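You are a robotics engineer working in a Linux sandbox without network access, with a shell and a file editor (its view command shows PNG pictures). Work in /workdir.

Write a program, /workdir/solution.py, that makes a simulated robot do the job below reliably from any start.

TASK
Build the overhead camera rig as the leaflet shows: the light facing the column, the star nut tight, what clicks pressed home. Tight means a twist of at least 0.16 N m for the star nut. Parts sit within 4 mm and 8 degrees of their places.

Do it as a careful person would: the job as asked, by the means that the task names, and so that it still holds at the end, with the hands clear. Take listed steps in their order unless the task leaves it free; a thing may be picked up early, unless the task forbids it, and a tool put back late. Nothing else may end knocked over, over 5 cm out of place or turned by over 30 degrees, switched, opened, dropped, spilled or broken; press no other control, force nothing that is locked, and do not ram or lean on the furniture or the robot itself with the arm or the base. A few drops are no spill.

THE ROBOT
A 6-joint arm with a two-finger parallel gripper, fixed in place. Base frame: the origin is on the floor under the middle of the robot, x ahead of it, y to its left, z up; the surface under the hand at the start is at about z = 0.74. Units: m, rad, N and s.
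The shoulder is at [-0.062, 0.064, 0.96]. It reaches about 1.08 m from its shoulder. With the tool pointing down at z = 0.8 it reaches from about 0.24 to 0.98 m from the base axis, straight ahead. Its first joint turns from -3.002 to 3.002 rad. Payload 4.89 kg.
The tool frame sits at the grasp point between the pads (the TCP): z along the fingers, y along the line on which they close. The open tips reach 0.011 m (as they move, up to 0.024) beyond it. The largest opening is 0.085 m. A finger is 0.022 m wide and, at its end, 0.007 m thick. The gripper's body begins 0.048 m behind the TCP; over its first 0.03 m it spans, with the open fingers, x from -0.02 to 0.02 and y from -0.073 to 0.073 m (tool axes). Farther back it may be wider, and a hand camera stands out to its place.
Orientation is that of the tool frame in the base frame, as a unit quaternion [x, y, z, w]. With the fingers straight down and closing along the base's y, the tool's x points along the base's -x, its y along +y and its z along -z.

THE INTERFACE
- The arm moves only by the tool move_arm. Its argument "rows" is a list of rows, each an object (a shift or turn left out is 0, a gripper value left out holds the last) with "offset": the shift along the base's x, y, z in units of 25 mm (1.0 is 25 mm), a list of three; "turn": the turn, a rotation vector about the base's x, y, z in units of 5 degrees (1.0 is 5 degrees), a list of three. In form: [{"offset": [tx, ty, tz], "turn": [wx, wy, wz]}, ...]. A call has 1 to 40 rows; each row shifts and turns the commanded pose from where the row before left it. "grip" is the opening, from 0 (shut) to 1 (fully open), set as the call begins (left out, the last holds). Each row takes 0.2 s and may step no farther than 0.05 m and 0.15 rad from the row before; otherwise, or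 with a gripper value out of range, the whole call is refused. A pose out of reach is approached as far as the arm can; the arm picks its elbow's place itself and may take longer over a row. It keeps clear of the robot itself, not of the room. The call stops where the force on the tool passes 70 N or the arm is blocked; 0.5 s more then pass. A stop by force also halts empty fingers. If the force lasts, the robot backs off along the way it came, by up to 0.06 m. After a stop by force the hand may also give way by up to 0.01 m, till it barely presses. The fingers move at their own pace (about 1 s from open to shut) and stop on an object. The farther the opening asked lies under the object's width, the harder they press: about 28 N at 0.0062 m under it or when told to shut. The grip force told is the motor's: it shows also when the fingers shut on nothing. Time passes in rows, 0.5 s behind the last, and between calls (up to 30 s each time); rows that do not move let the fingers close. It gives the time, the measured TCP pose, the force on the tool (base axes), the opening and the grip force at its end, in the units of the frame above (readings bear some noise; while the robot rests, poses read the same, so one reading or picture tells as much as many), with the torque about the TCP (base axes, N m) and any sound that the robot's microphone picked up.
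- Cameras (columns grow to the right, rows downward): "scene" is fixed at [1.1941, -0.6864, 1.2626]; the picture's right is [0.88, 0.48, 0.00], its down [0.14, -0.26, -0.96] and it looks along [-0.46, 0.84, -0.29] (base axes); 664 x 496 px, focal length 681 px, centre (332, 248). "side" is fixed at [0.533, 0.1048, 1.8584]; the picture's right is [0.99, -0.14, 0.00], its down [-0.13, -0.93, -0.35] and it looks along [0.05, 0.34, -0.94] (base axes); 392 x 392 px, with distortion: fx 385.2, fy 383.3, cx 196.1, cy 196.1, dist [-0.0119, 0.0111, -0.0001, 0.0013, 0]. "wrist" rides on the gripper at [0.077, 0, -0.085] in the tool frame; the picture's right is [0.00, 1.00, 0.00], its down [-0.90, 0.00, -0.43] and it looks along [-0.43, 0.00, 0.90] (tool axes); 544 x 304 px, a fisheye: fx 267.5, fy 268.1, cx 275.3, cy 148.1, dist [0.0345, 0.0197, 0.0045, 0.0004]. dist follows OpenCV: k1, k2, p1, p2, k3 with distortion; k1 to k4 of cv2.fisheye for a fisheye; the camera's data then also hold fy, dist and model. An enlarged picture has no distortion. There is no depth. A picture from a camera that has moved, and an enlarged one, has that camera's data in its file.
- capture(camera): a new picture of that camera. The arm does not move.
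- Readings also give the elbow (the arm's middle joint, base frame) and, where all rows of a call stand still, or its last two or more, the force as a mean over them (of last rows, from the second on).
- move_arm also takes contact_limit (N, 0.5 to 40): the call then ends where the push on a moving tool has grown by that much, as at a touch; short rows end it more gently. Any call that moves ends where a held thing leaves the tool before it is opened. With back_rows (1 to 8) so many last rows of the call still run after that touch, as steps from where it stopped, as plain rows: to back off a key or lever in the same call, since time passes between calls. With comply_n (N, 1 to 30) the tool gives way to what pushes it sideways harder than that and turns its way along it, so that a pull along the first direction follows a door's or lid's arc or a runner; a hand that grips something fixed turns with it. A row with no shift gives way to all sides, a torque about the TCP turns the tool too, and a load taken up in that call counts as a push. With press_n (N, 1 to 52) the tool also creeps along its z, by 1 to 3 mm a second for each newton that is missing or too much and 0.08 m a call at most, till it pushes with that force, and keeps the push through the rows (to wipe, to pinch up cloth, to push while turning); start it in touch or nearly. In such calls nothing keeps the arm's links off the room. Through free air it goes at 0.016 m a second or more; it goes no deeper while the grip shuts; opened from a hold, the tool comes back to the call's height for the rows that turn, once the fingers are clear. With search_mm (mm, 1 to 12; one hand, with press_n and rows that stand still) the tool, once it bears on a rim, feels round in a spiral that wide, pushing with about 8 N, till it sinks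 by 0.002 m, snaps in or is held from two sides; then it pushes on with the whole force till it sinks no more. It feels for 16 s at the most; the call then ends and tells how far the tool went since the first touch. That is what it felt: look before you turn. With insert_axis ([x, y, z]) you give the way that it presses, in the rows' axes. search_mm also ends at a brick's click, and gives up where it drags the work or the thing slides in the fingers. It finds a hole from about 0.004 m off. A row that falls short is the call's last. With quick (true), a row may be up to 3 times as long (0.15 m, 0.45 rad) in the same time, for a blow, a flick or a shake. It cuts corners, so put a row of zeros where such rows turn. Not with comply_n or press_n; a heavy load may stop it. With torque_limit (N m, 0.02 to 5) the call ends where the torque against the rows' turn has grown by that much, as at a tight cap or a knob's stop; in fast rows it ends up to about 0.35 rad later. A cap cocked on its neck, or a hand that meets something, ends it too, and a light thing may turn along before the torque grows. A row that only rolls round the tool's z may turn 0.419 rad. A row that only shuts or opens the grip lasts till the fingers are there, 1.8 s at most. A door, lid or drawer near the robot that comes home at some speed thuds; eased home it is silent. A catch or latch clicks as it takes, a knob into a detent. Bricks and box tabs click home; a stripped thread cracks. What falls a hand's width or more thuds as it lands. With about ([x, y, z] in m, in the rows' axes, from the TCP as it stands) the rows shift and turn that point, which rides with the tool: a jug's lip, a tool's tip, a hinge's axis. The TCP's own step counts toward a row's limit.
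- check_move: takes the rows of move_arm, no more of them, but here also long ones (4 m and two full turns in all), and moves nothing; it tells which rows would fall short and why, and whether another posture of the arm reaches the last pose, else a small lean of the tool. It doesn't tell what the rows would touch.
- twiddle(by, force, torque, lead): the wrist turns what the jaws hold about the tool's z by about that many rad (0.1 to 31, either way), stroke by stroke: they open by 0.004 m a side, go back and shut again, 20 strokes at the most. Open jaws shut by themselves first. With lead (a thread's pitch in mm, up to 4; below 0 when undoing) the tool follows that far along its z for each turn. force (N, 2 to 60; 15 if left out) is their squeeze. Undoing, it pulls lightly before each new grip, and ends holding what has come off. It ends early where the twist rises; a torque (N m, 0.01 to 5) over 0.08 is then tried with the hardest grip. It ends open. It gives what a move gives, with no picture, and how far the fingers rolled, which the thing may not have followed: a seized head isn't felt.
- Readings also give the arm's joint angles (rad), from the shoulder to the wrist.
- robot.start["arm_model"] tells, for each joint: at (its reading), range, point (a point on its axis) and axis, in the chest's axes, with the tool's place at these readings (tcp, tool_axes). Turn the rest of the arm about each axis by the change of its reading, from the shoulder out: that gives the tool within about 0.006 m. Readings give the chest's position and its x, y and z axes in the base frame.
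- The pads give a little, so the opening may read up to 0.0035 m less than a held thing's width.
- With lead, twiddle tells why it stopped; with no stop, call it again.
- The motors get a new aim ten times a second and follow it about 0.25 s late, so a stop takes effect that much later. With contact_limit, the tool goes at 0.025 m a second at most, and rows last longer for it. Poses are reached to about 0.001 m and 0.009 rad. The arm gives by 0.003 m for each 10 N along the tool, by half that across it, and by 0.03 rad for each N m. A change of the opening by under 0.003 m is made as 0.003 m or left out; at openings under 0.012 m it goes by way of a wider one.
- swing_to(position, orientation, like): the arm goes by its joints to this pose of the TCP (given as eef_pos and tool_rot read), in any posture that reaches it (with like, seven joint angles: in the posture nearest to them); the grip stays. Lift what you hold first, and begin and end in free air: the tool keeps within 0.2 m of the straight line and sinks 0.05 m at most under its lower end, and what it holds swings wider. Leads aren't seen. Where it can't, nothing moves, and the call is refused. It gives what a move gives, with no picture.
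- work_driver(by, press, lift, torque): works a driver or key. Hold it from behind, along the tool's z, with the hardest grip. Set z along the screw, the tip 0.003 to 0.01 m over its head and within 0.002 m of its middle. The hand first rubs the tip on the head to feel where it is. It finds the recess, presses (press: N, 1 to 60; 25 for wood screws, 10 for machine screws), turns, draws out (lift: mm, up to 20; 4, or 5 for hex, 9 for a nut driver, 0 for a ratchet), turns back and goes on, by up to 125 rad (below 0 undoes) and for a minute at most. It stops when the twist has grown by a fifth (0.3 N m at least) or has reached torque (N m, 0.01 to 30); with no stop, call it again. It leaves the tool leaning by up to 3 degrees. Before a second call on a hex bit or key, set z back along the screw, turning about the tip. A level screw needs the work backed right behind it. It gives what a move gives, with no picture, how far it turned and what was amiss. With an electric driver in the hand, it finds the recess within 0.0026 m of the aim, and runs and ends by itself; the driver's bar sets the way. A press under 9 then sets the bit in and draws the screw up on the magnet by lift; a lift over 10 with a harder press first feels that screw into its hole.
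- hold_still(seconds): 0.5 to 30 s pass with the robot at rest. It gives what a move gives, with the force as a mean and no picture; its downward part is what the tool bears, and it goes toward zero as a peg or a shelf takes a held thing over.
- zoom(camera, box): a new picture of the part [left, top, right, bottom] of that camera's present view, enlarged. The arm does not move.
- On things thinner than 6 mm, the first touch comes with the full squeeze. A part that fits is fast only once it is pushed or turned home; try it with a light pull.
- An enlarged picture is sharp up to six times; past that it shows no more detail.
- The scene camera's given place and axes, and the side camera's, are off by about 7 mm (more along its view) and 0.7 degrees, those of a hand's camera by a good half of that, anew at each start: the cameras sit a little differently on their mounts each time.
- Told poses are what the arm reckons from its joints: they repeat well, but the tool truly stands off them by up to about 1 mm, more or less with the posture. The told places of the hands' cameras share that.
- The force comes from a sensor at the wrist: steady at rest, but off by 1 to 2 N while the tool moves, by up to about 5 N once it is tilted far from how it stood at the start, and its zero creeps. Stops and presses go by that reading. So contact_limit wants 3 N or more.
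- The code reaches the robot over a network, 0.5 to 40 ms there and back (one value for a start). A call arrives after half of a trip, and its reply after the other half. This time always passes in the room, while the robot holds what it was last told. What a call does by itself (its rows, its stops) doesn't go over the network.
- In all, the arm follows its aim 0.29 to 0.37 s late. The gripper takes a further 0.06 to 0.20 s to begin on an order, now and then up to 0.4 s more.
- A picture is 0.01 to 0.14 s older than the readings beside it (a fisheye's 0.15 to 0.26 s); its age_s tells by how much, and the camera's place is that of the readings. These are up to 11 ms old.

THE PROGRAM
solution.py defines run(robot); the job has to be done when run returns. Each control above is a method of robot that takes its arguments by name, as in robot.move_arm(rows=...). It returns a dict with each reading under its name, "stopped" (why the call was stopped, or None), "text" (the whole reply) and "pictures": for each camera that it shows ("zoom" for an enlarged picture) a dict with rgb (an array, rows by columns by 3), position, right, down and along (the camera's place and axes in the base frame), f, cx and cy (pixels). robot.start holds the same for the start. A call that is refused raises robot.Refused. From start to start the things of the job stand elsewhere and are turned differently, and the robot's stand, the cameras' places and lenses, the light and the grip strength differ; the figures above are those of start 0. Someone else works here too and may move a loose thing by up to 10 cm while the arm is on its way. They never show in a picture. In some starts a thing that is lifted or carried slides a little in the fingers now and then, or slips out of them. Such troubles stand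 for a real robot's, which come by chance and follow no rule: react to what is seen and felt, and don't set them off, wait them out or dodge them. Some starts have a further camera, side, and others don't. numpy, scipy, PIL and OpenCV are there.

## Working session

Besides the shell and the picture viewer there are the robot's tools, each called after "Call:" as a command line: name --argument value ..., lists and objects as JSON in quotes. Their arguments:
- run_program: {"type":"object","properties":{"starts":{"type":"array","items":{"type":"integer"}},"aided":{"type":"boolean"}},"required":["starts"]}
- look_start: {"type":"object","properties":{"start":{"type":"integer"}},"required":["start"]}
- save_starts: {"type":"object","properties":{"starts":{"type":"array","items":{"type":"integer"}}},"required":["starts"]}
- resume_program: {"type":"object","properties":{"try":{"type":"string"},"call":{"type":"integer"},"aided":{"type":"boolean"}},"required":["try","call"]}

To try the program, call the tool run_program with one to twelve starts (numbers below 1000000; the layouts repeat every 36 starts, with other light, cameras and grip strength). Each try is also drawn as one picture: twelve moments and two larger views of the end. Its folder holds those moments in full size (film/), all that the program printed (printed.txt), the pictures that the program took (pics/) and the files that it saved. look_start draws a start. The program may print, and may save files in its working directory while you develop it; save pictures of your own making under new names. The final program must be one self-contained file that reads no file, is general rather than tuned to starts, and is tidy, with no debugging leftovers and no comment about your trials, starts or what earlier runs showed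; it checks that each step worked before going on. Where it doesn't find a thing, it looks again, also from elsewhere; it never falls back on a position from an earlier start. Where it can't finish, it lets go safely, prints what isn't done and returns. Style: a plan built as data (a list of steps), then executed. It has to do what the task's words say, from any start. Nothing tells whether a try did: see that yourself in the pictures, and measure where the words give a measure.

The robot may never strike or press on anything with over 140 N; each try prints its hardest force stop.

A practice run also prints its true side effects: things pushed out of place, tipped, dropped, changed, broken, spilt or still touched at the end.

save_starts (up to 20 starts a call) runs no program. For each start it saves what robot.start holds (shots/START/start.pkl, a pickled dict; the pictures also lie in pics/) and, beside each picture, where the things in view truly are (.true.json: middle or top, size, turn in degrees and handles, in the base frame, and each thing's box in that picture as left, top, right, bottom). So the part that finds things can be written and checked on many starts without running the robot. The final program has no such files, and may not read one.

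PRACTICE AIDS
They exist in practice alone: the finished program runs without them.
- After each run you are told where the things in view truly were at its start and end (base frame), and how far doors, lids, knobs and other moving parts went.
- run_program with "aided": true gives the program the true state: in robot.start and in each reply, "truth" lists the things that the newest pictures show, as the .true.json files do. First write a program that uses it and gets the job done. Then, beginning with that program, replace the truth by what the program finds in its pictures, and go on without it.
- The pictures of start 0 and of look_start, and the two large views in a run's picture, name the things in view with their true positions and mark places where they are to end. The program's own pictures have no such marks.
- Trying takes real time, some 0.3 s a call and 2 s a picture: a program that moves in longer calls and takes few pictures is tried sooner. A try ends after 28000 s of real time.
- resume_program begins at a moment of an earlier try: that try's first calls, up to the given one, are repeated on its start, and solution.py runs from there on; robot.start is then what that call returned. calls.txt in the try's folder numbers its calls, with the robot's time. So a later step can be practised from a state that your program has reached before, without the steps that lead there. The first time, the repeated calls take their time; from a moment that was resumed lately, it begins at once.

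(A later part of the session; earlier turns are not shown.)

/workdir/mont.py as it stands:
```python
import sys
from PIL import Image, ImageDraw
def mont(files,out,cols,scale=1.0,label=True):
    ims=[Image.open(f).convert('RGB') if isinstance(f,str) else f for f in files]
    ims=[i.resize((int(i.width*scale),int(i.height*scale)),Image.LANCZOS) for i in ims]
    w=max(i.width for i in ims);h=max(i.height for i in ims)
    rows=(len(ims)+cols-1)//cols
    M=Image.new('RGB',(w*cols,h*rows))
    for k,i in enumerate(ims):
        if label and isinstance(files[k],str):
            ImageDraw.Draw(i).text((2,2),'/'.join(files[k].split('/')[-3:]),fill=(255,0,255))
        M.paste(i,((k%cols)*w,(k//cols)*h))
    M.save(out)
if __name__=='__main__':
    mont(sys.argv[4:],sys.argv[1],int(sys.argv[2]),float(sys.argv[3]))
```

View /tmp/m0.png

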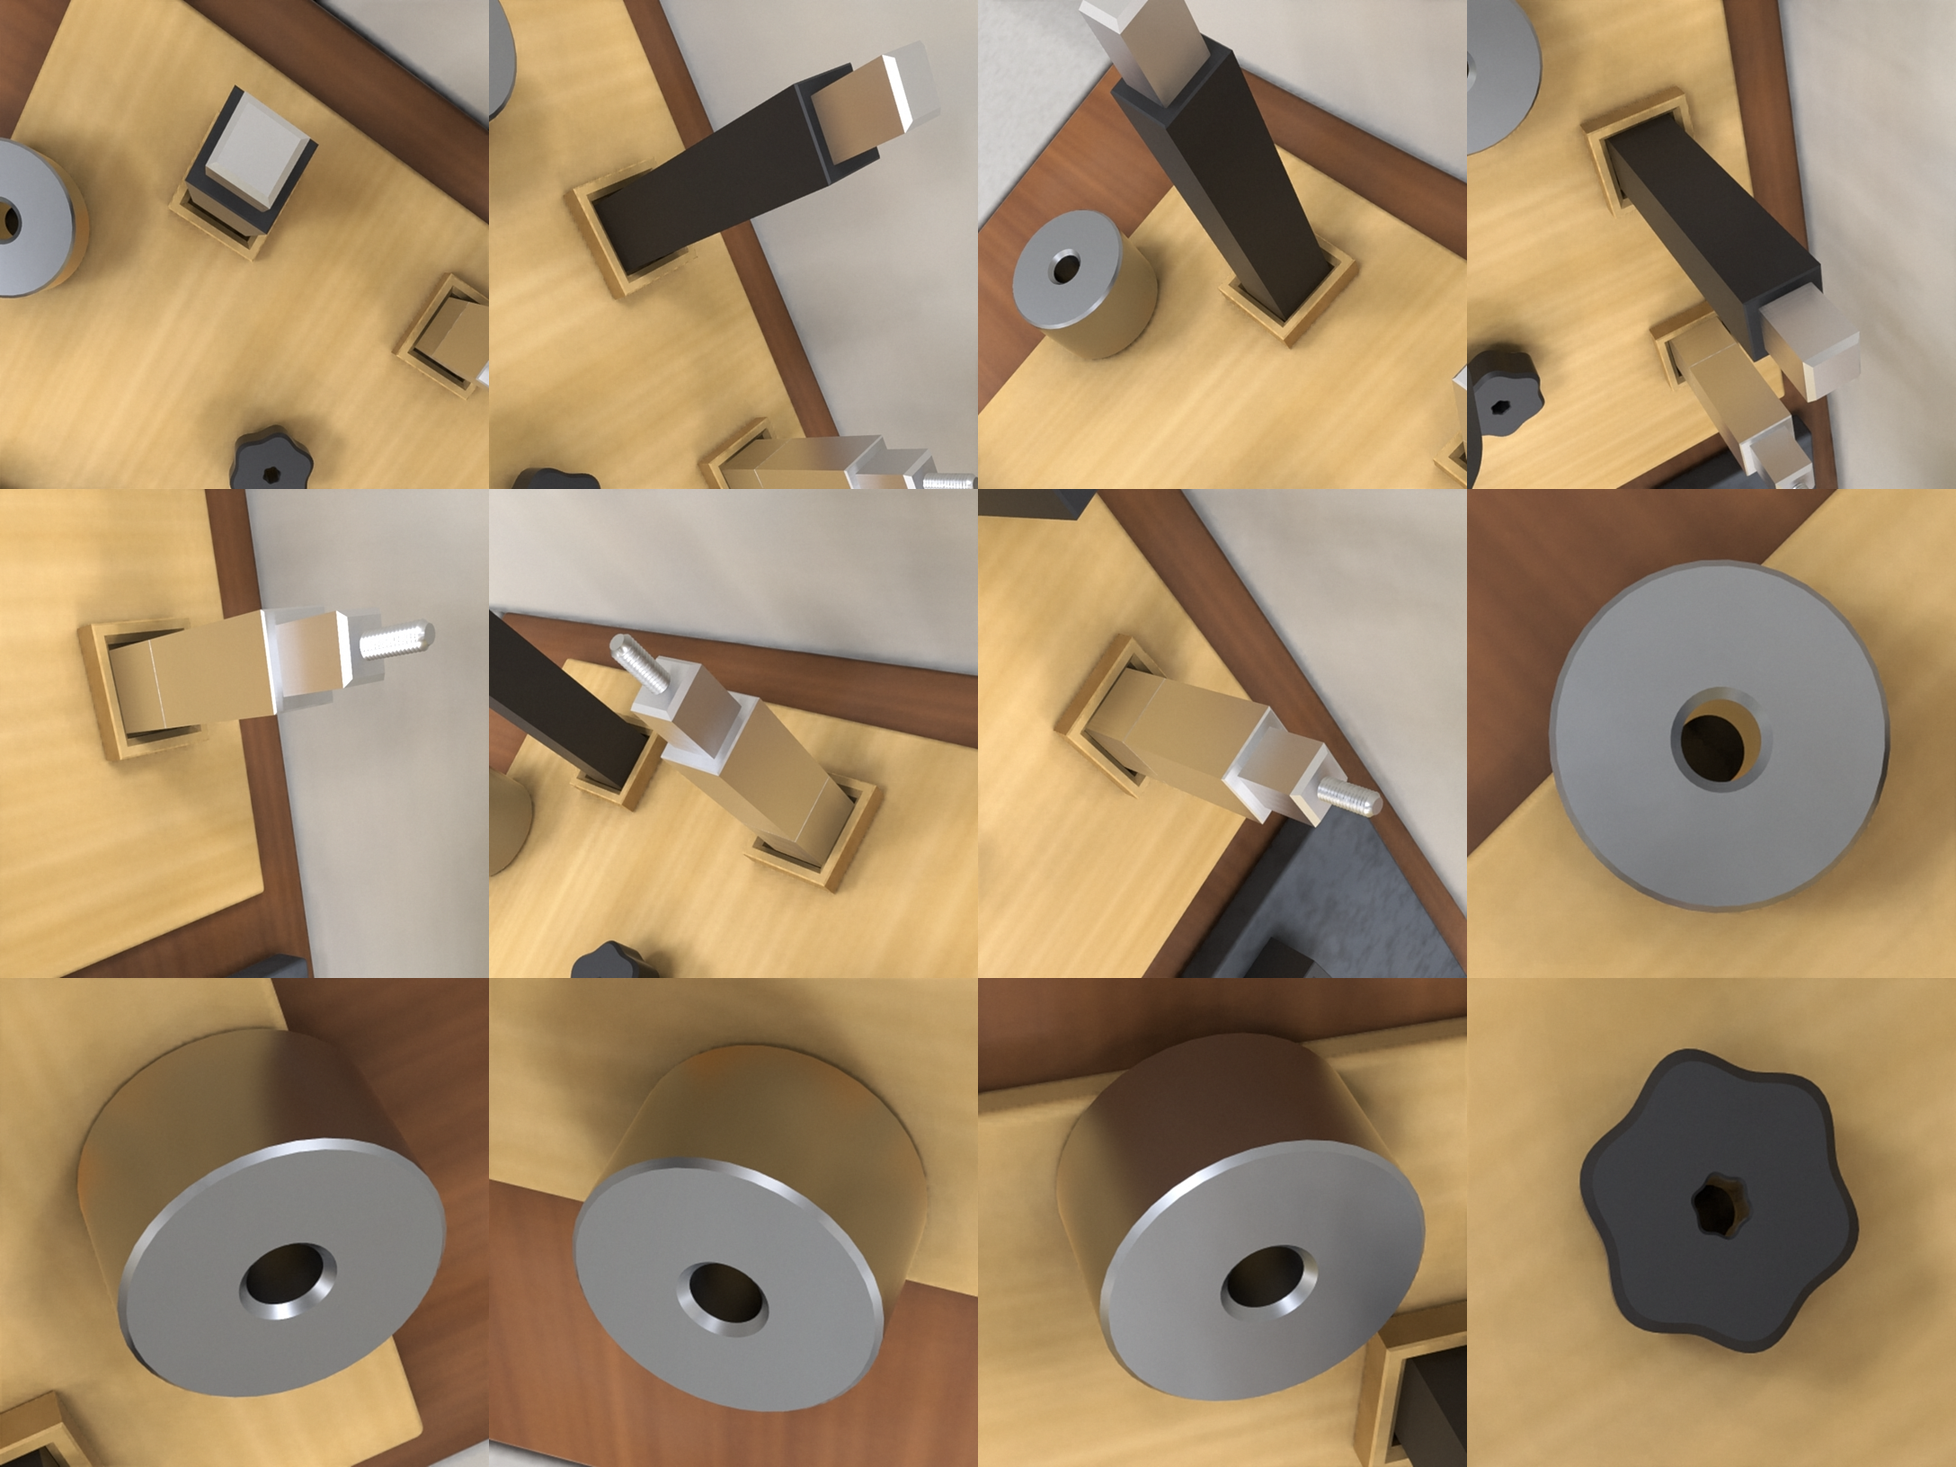

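View /tmp/m1.png

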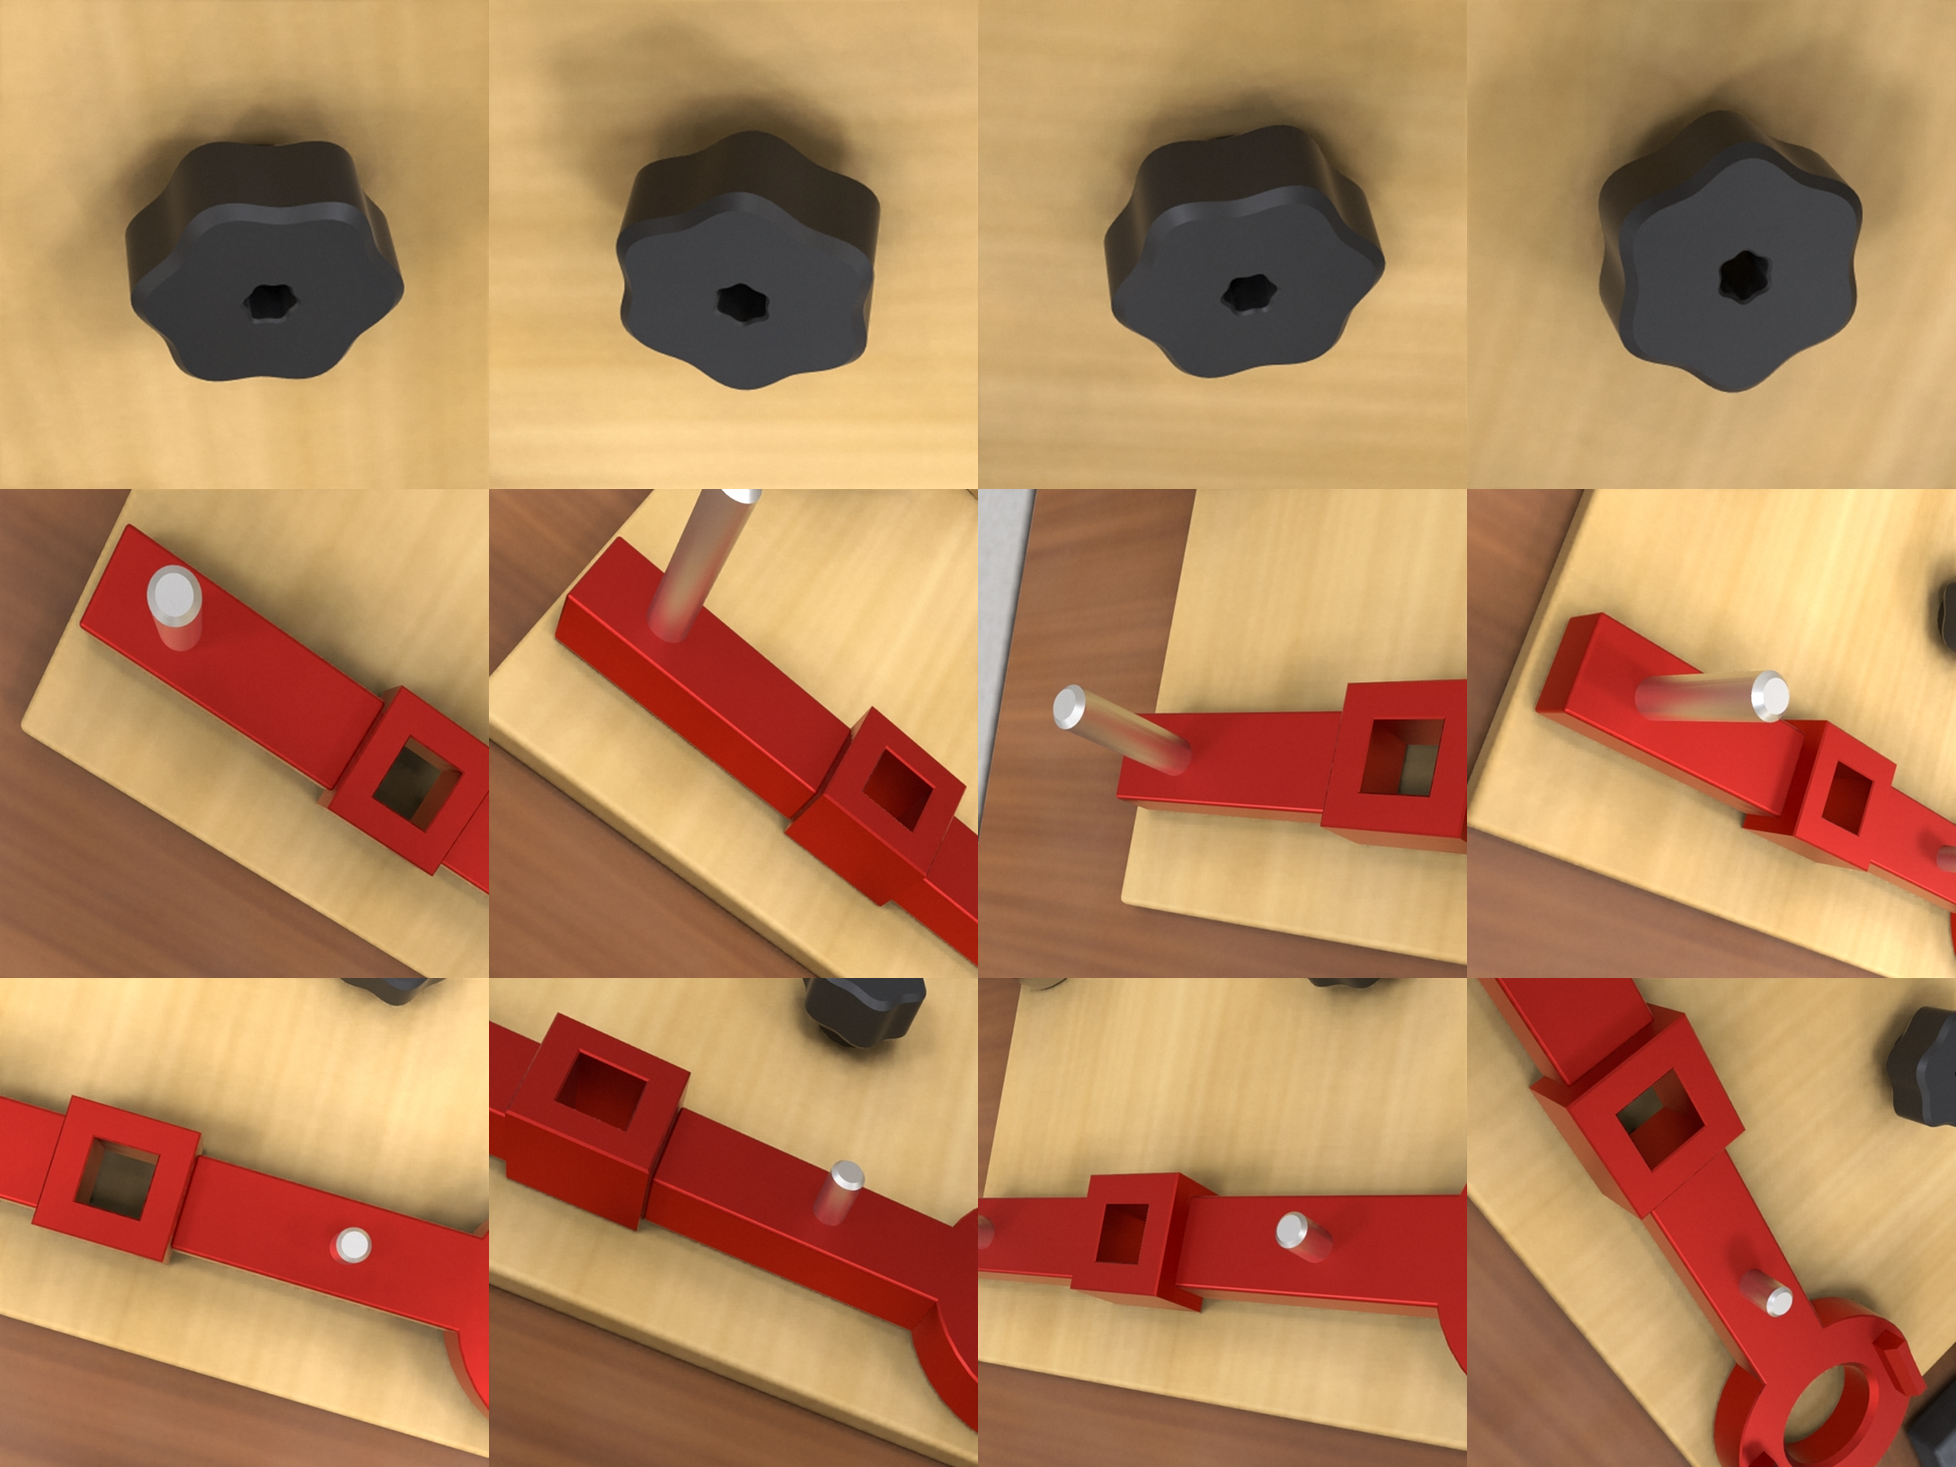

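View /tmp/m2.png

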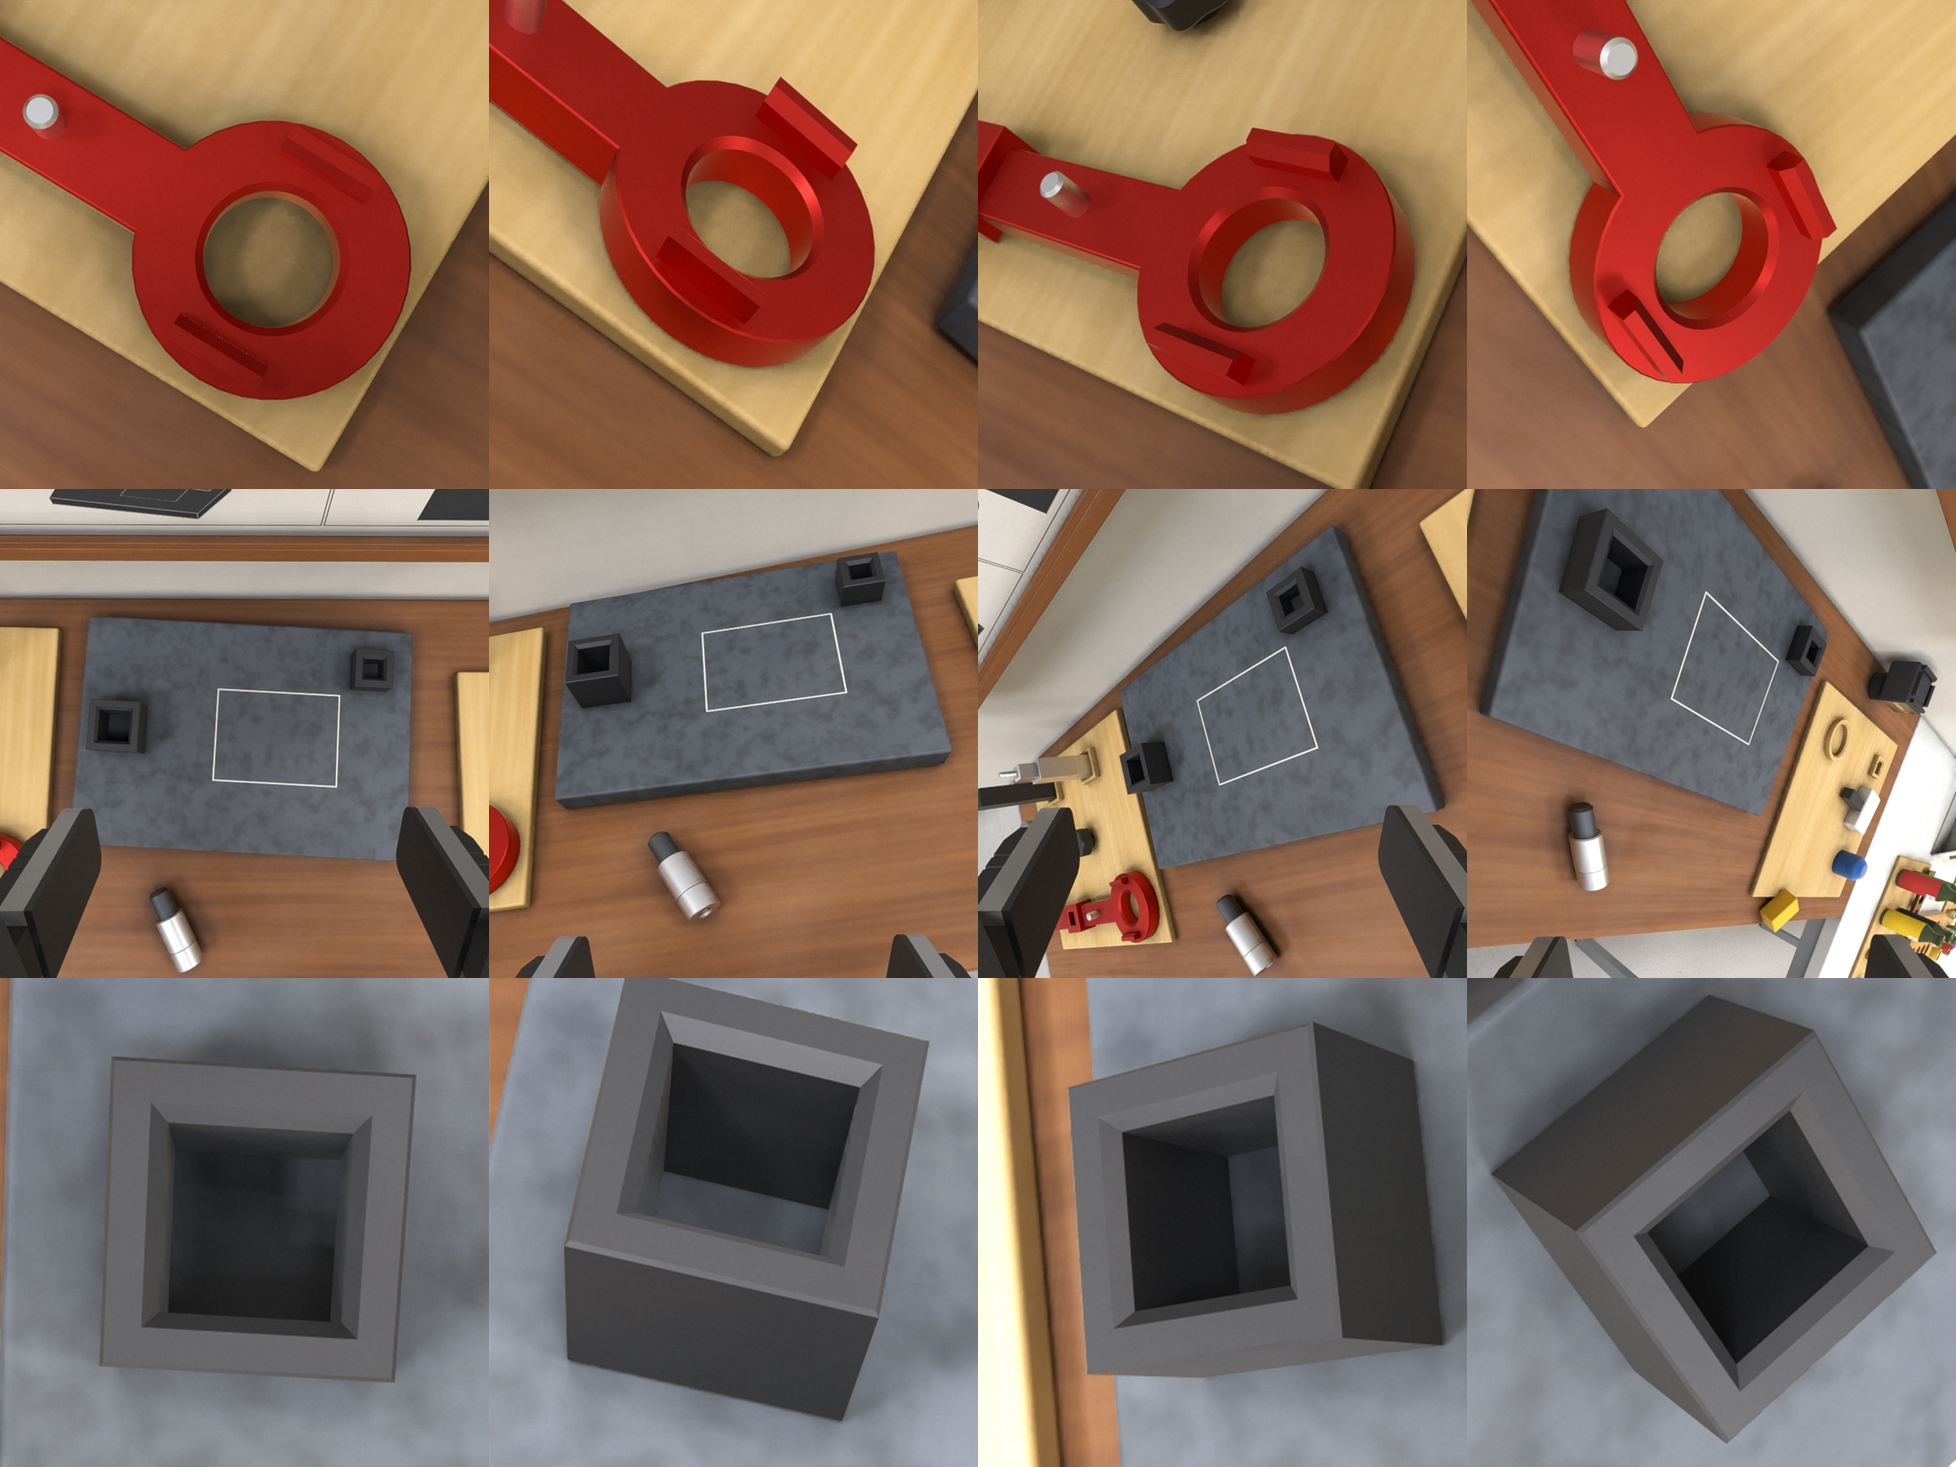

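View /tmp/m3.png

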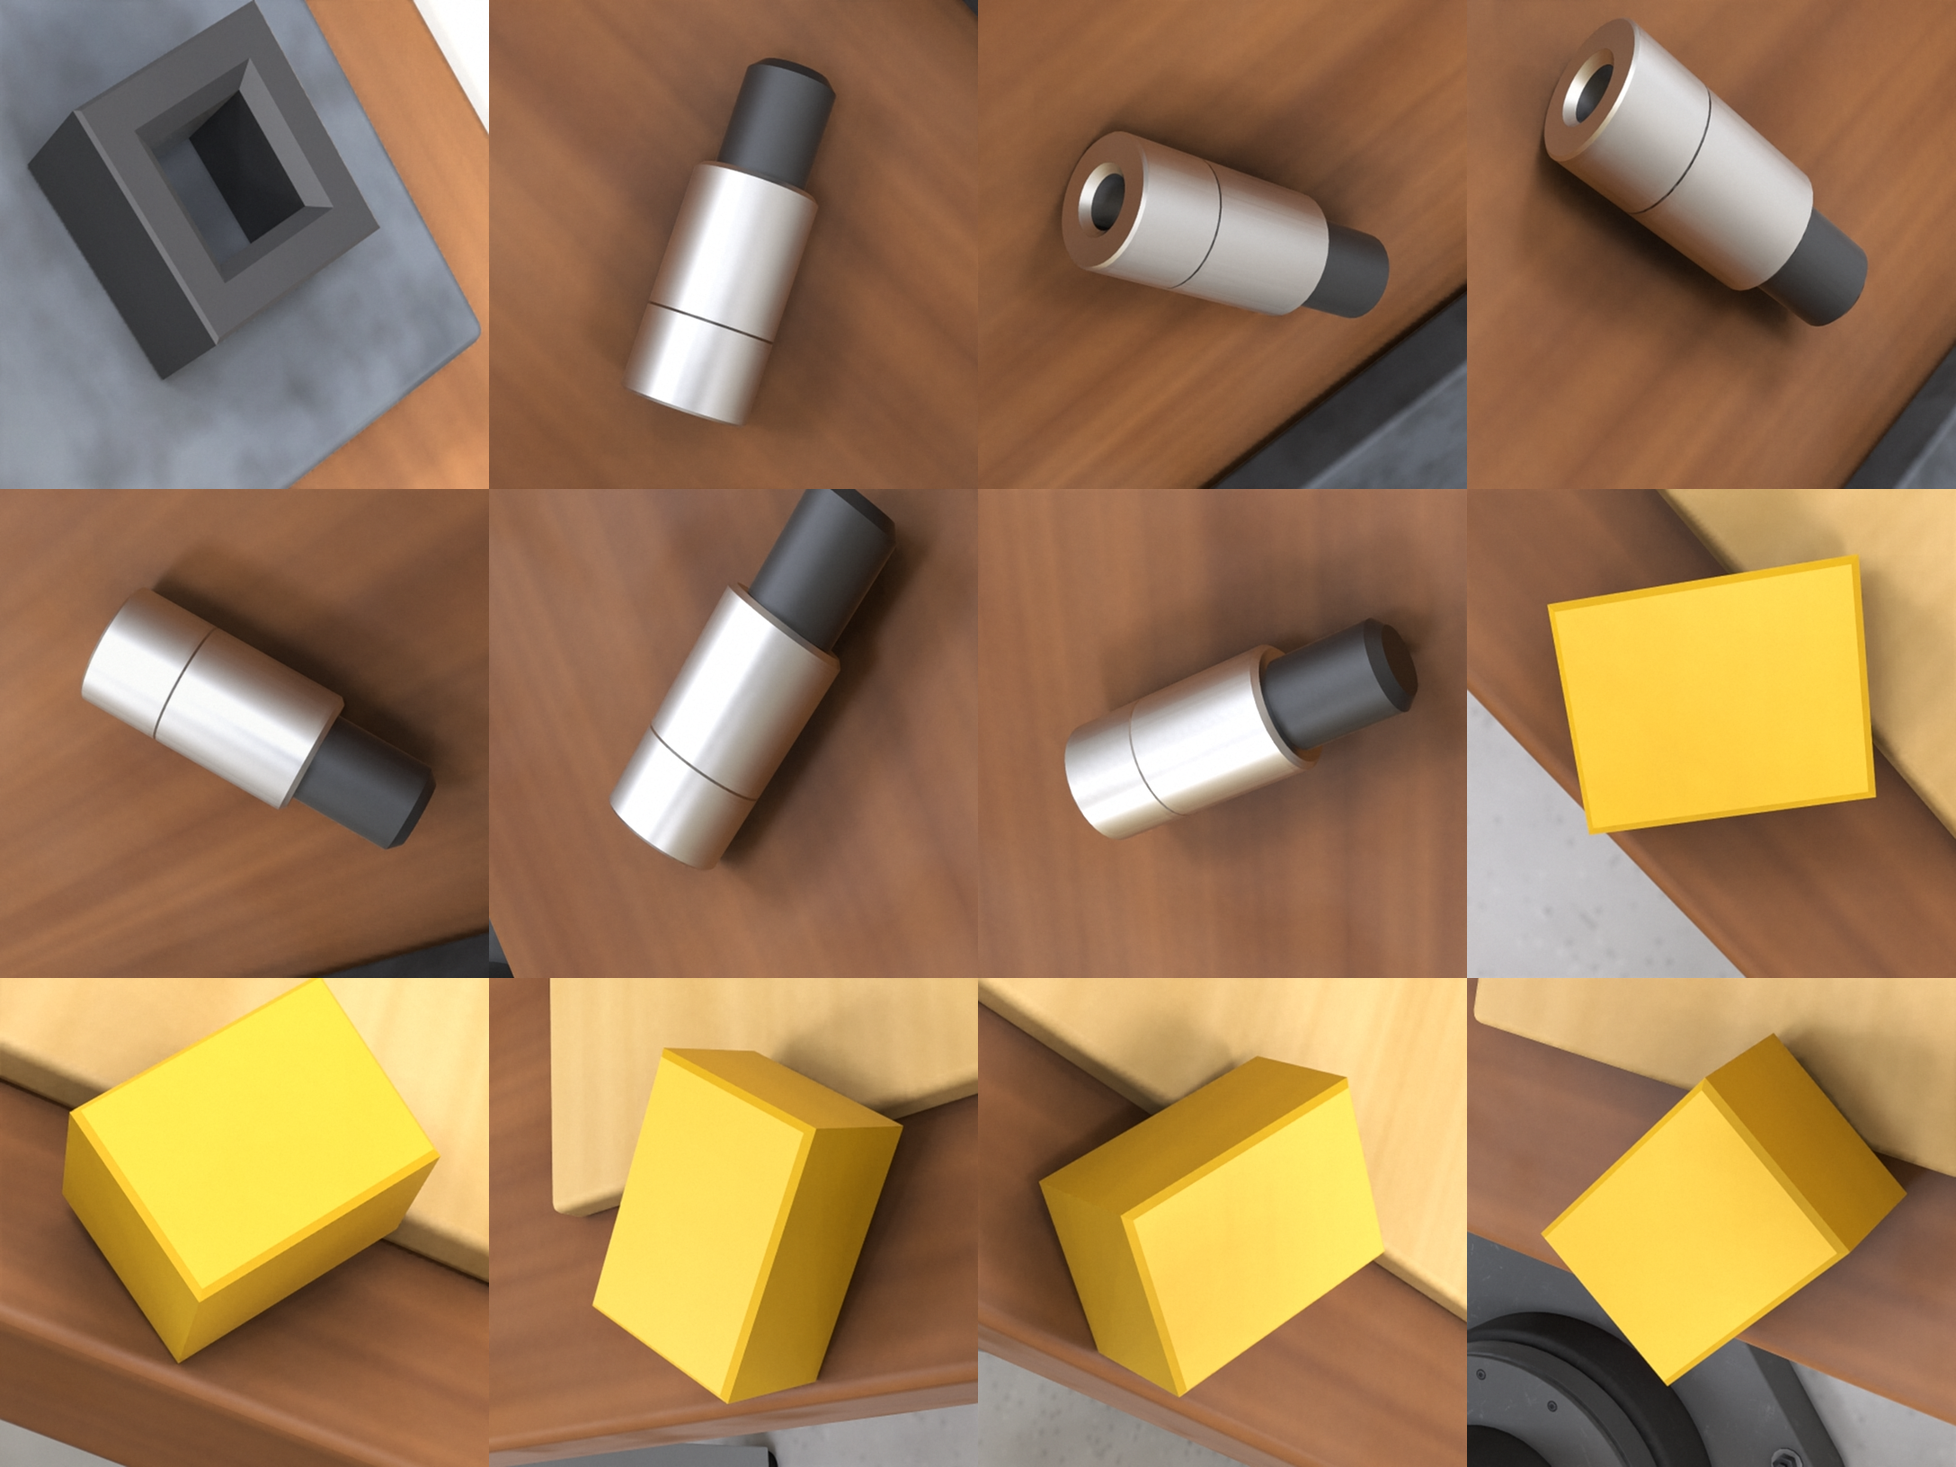

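```bash
cd /workdir; python3 -c "
import pickle
L=pickle.load(open('runs/006_start4/log.pkl','rb'))
from PIL import Image
from mont import mont
mont([Image.fromarray(L[i]['pic']['rgb']) for i in (49,50,55,56,57,60,61,62)],'/tmp/m.png',4,0.9)
"
```

```text
(no output)
```

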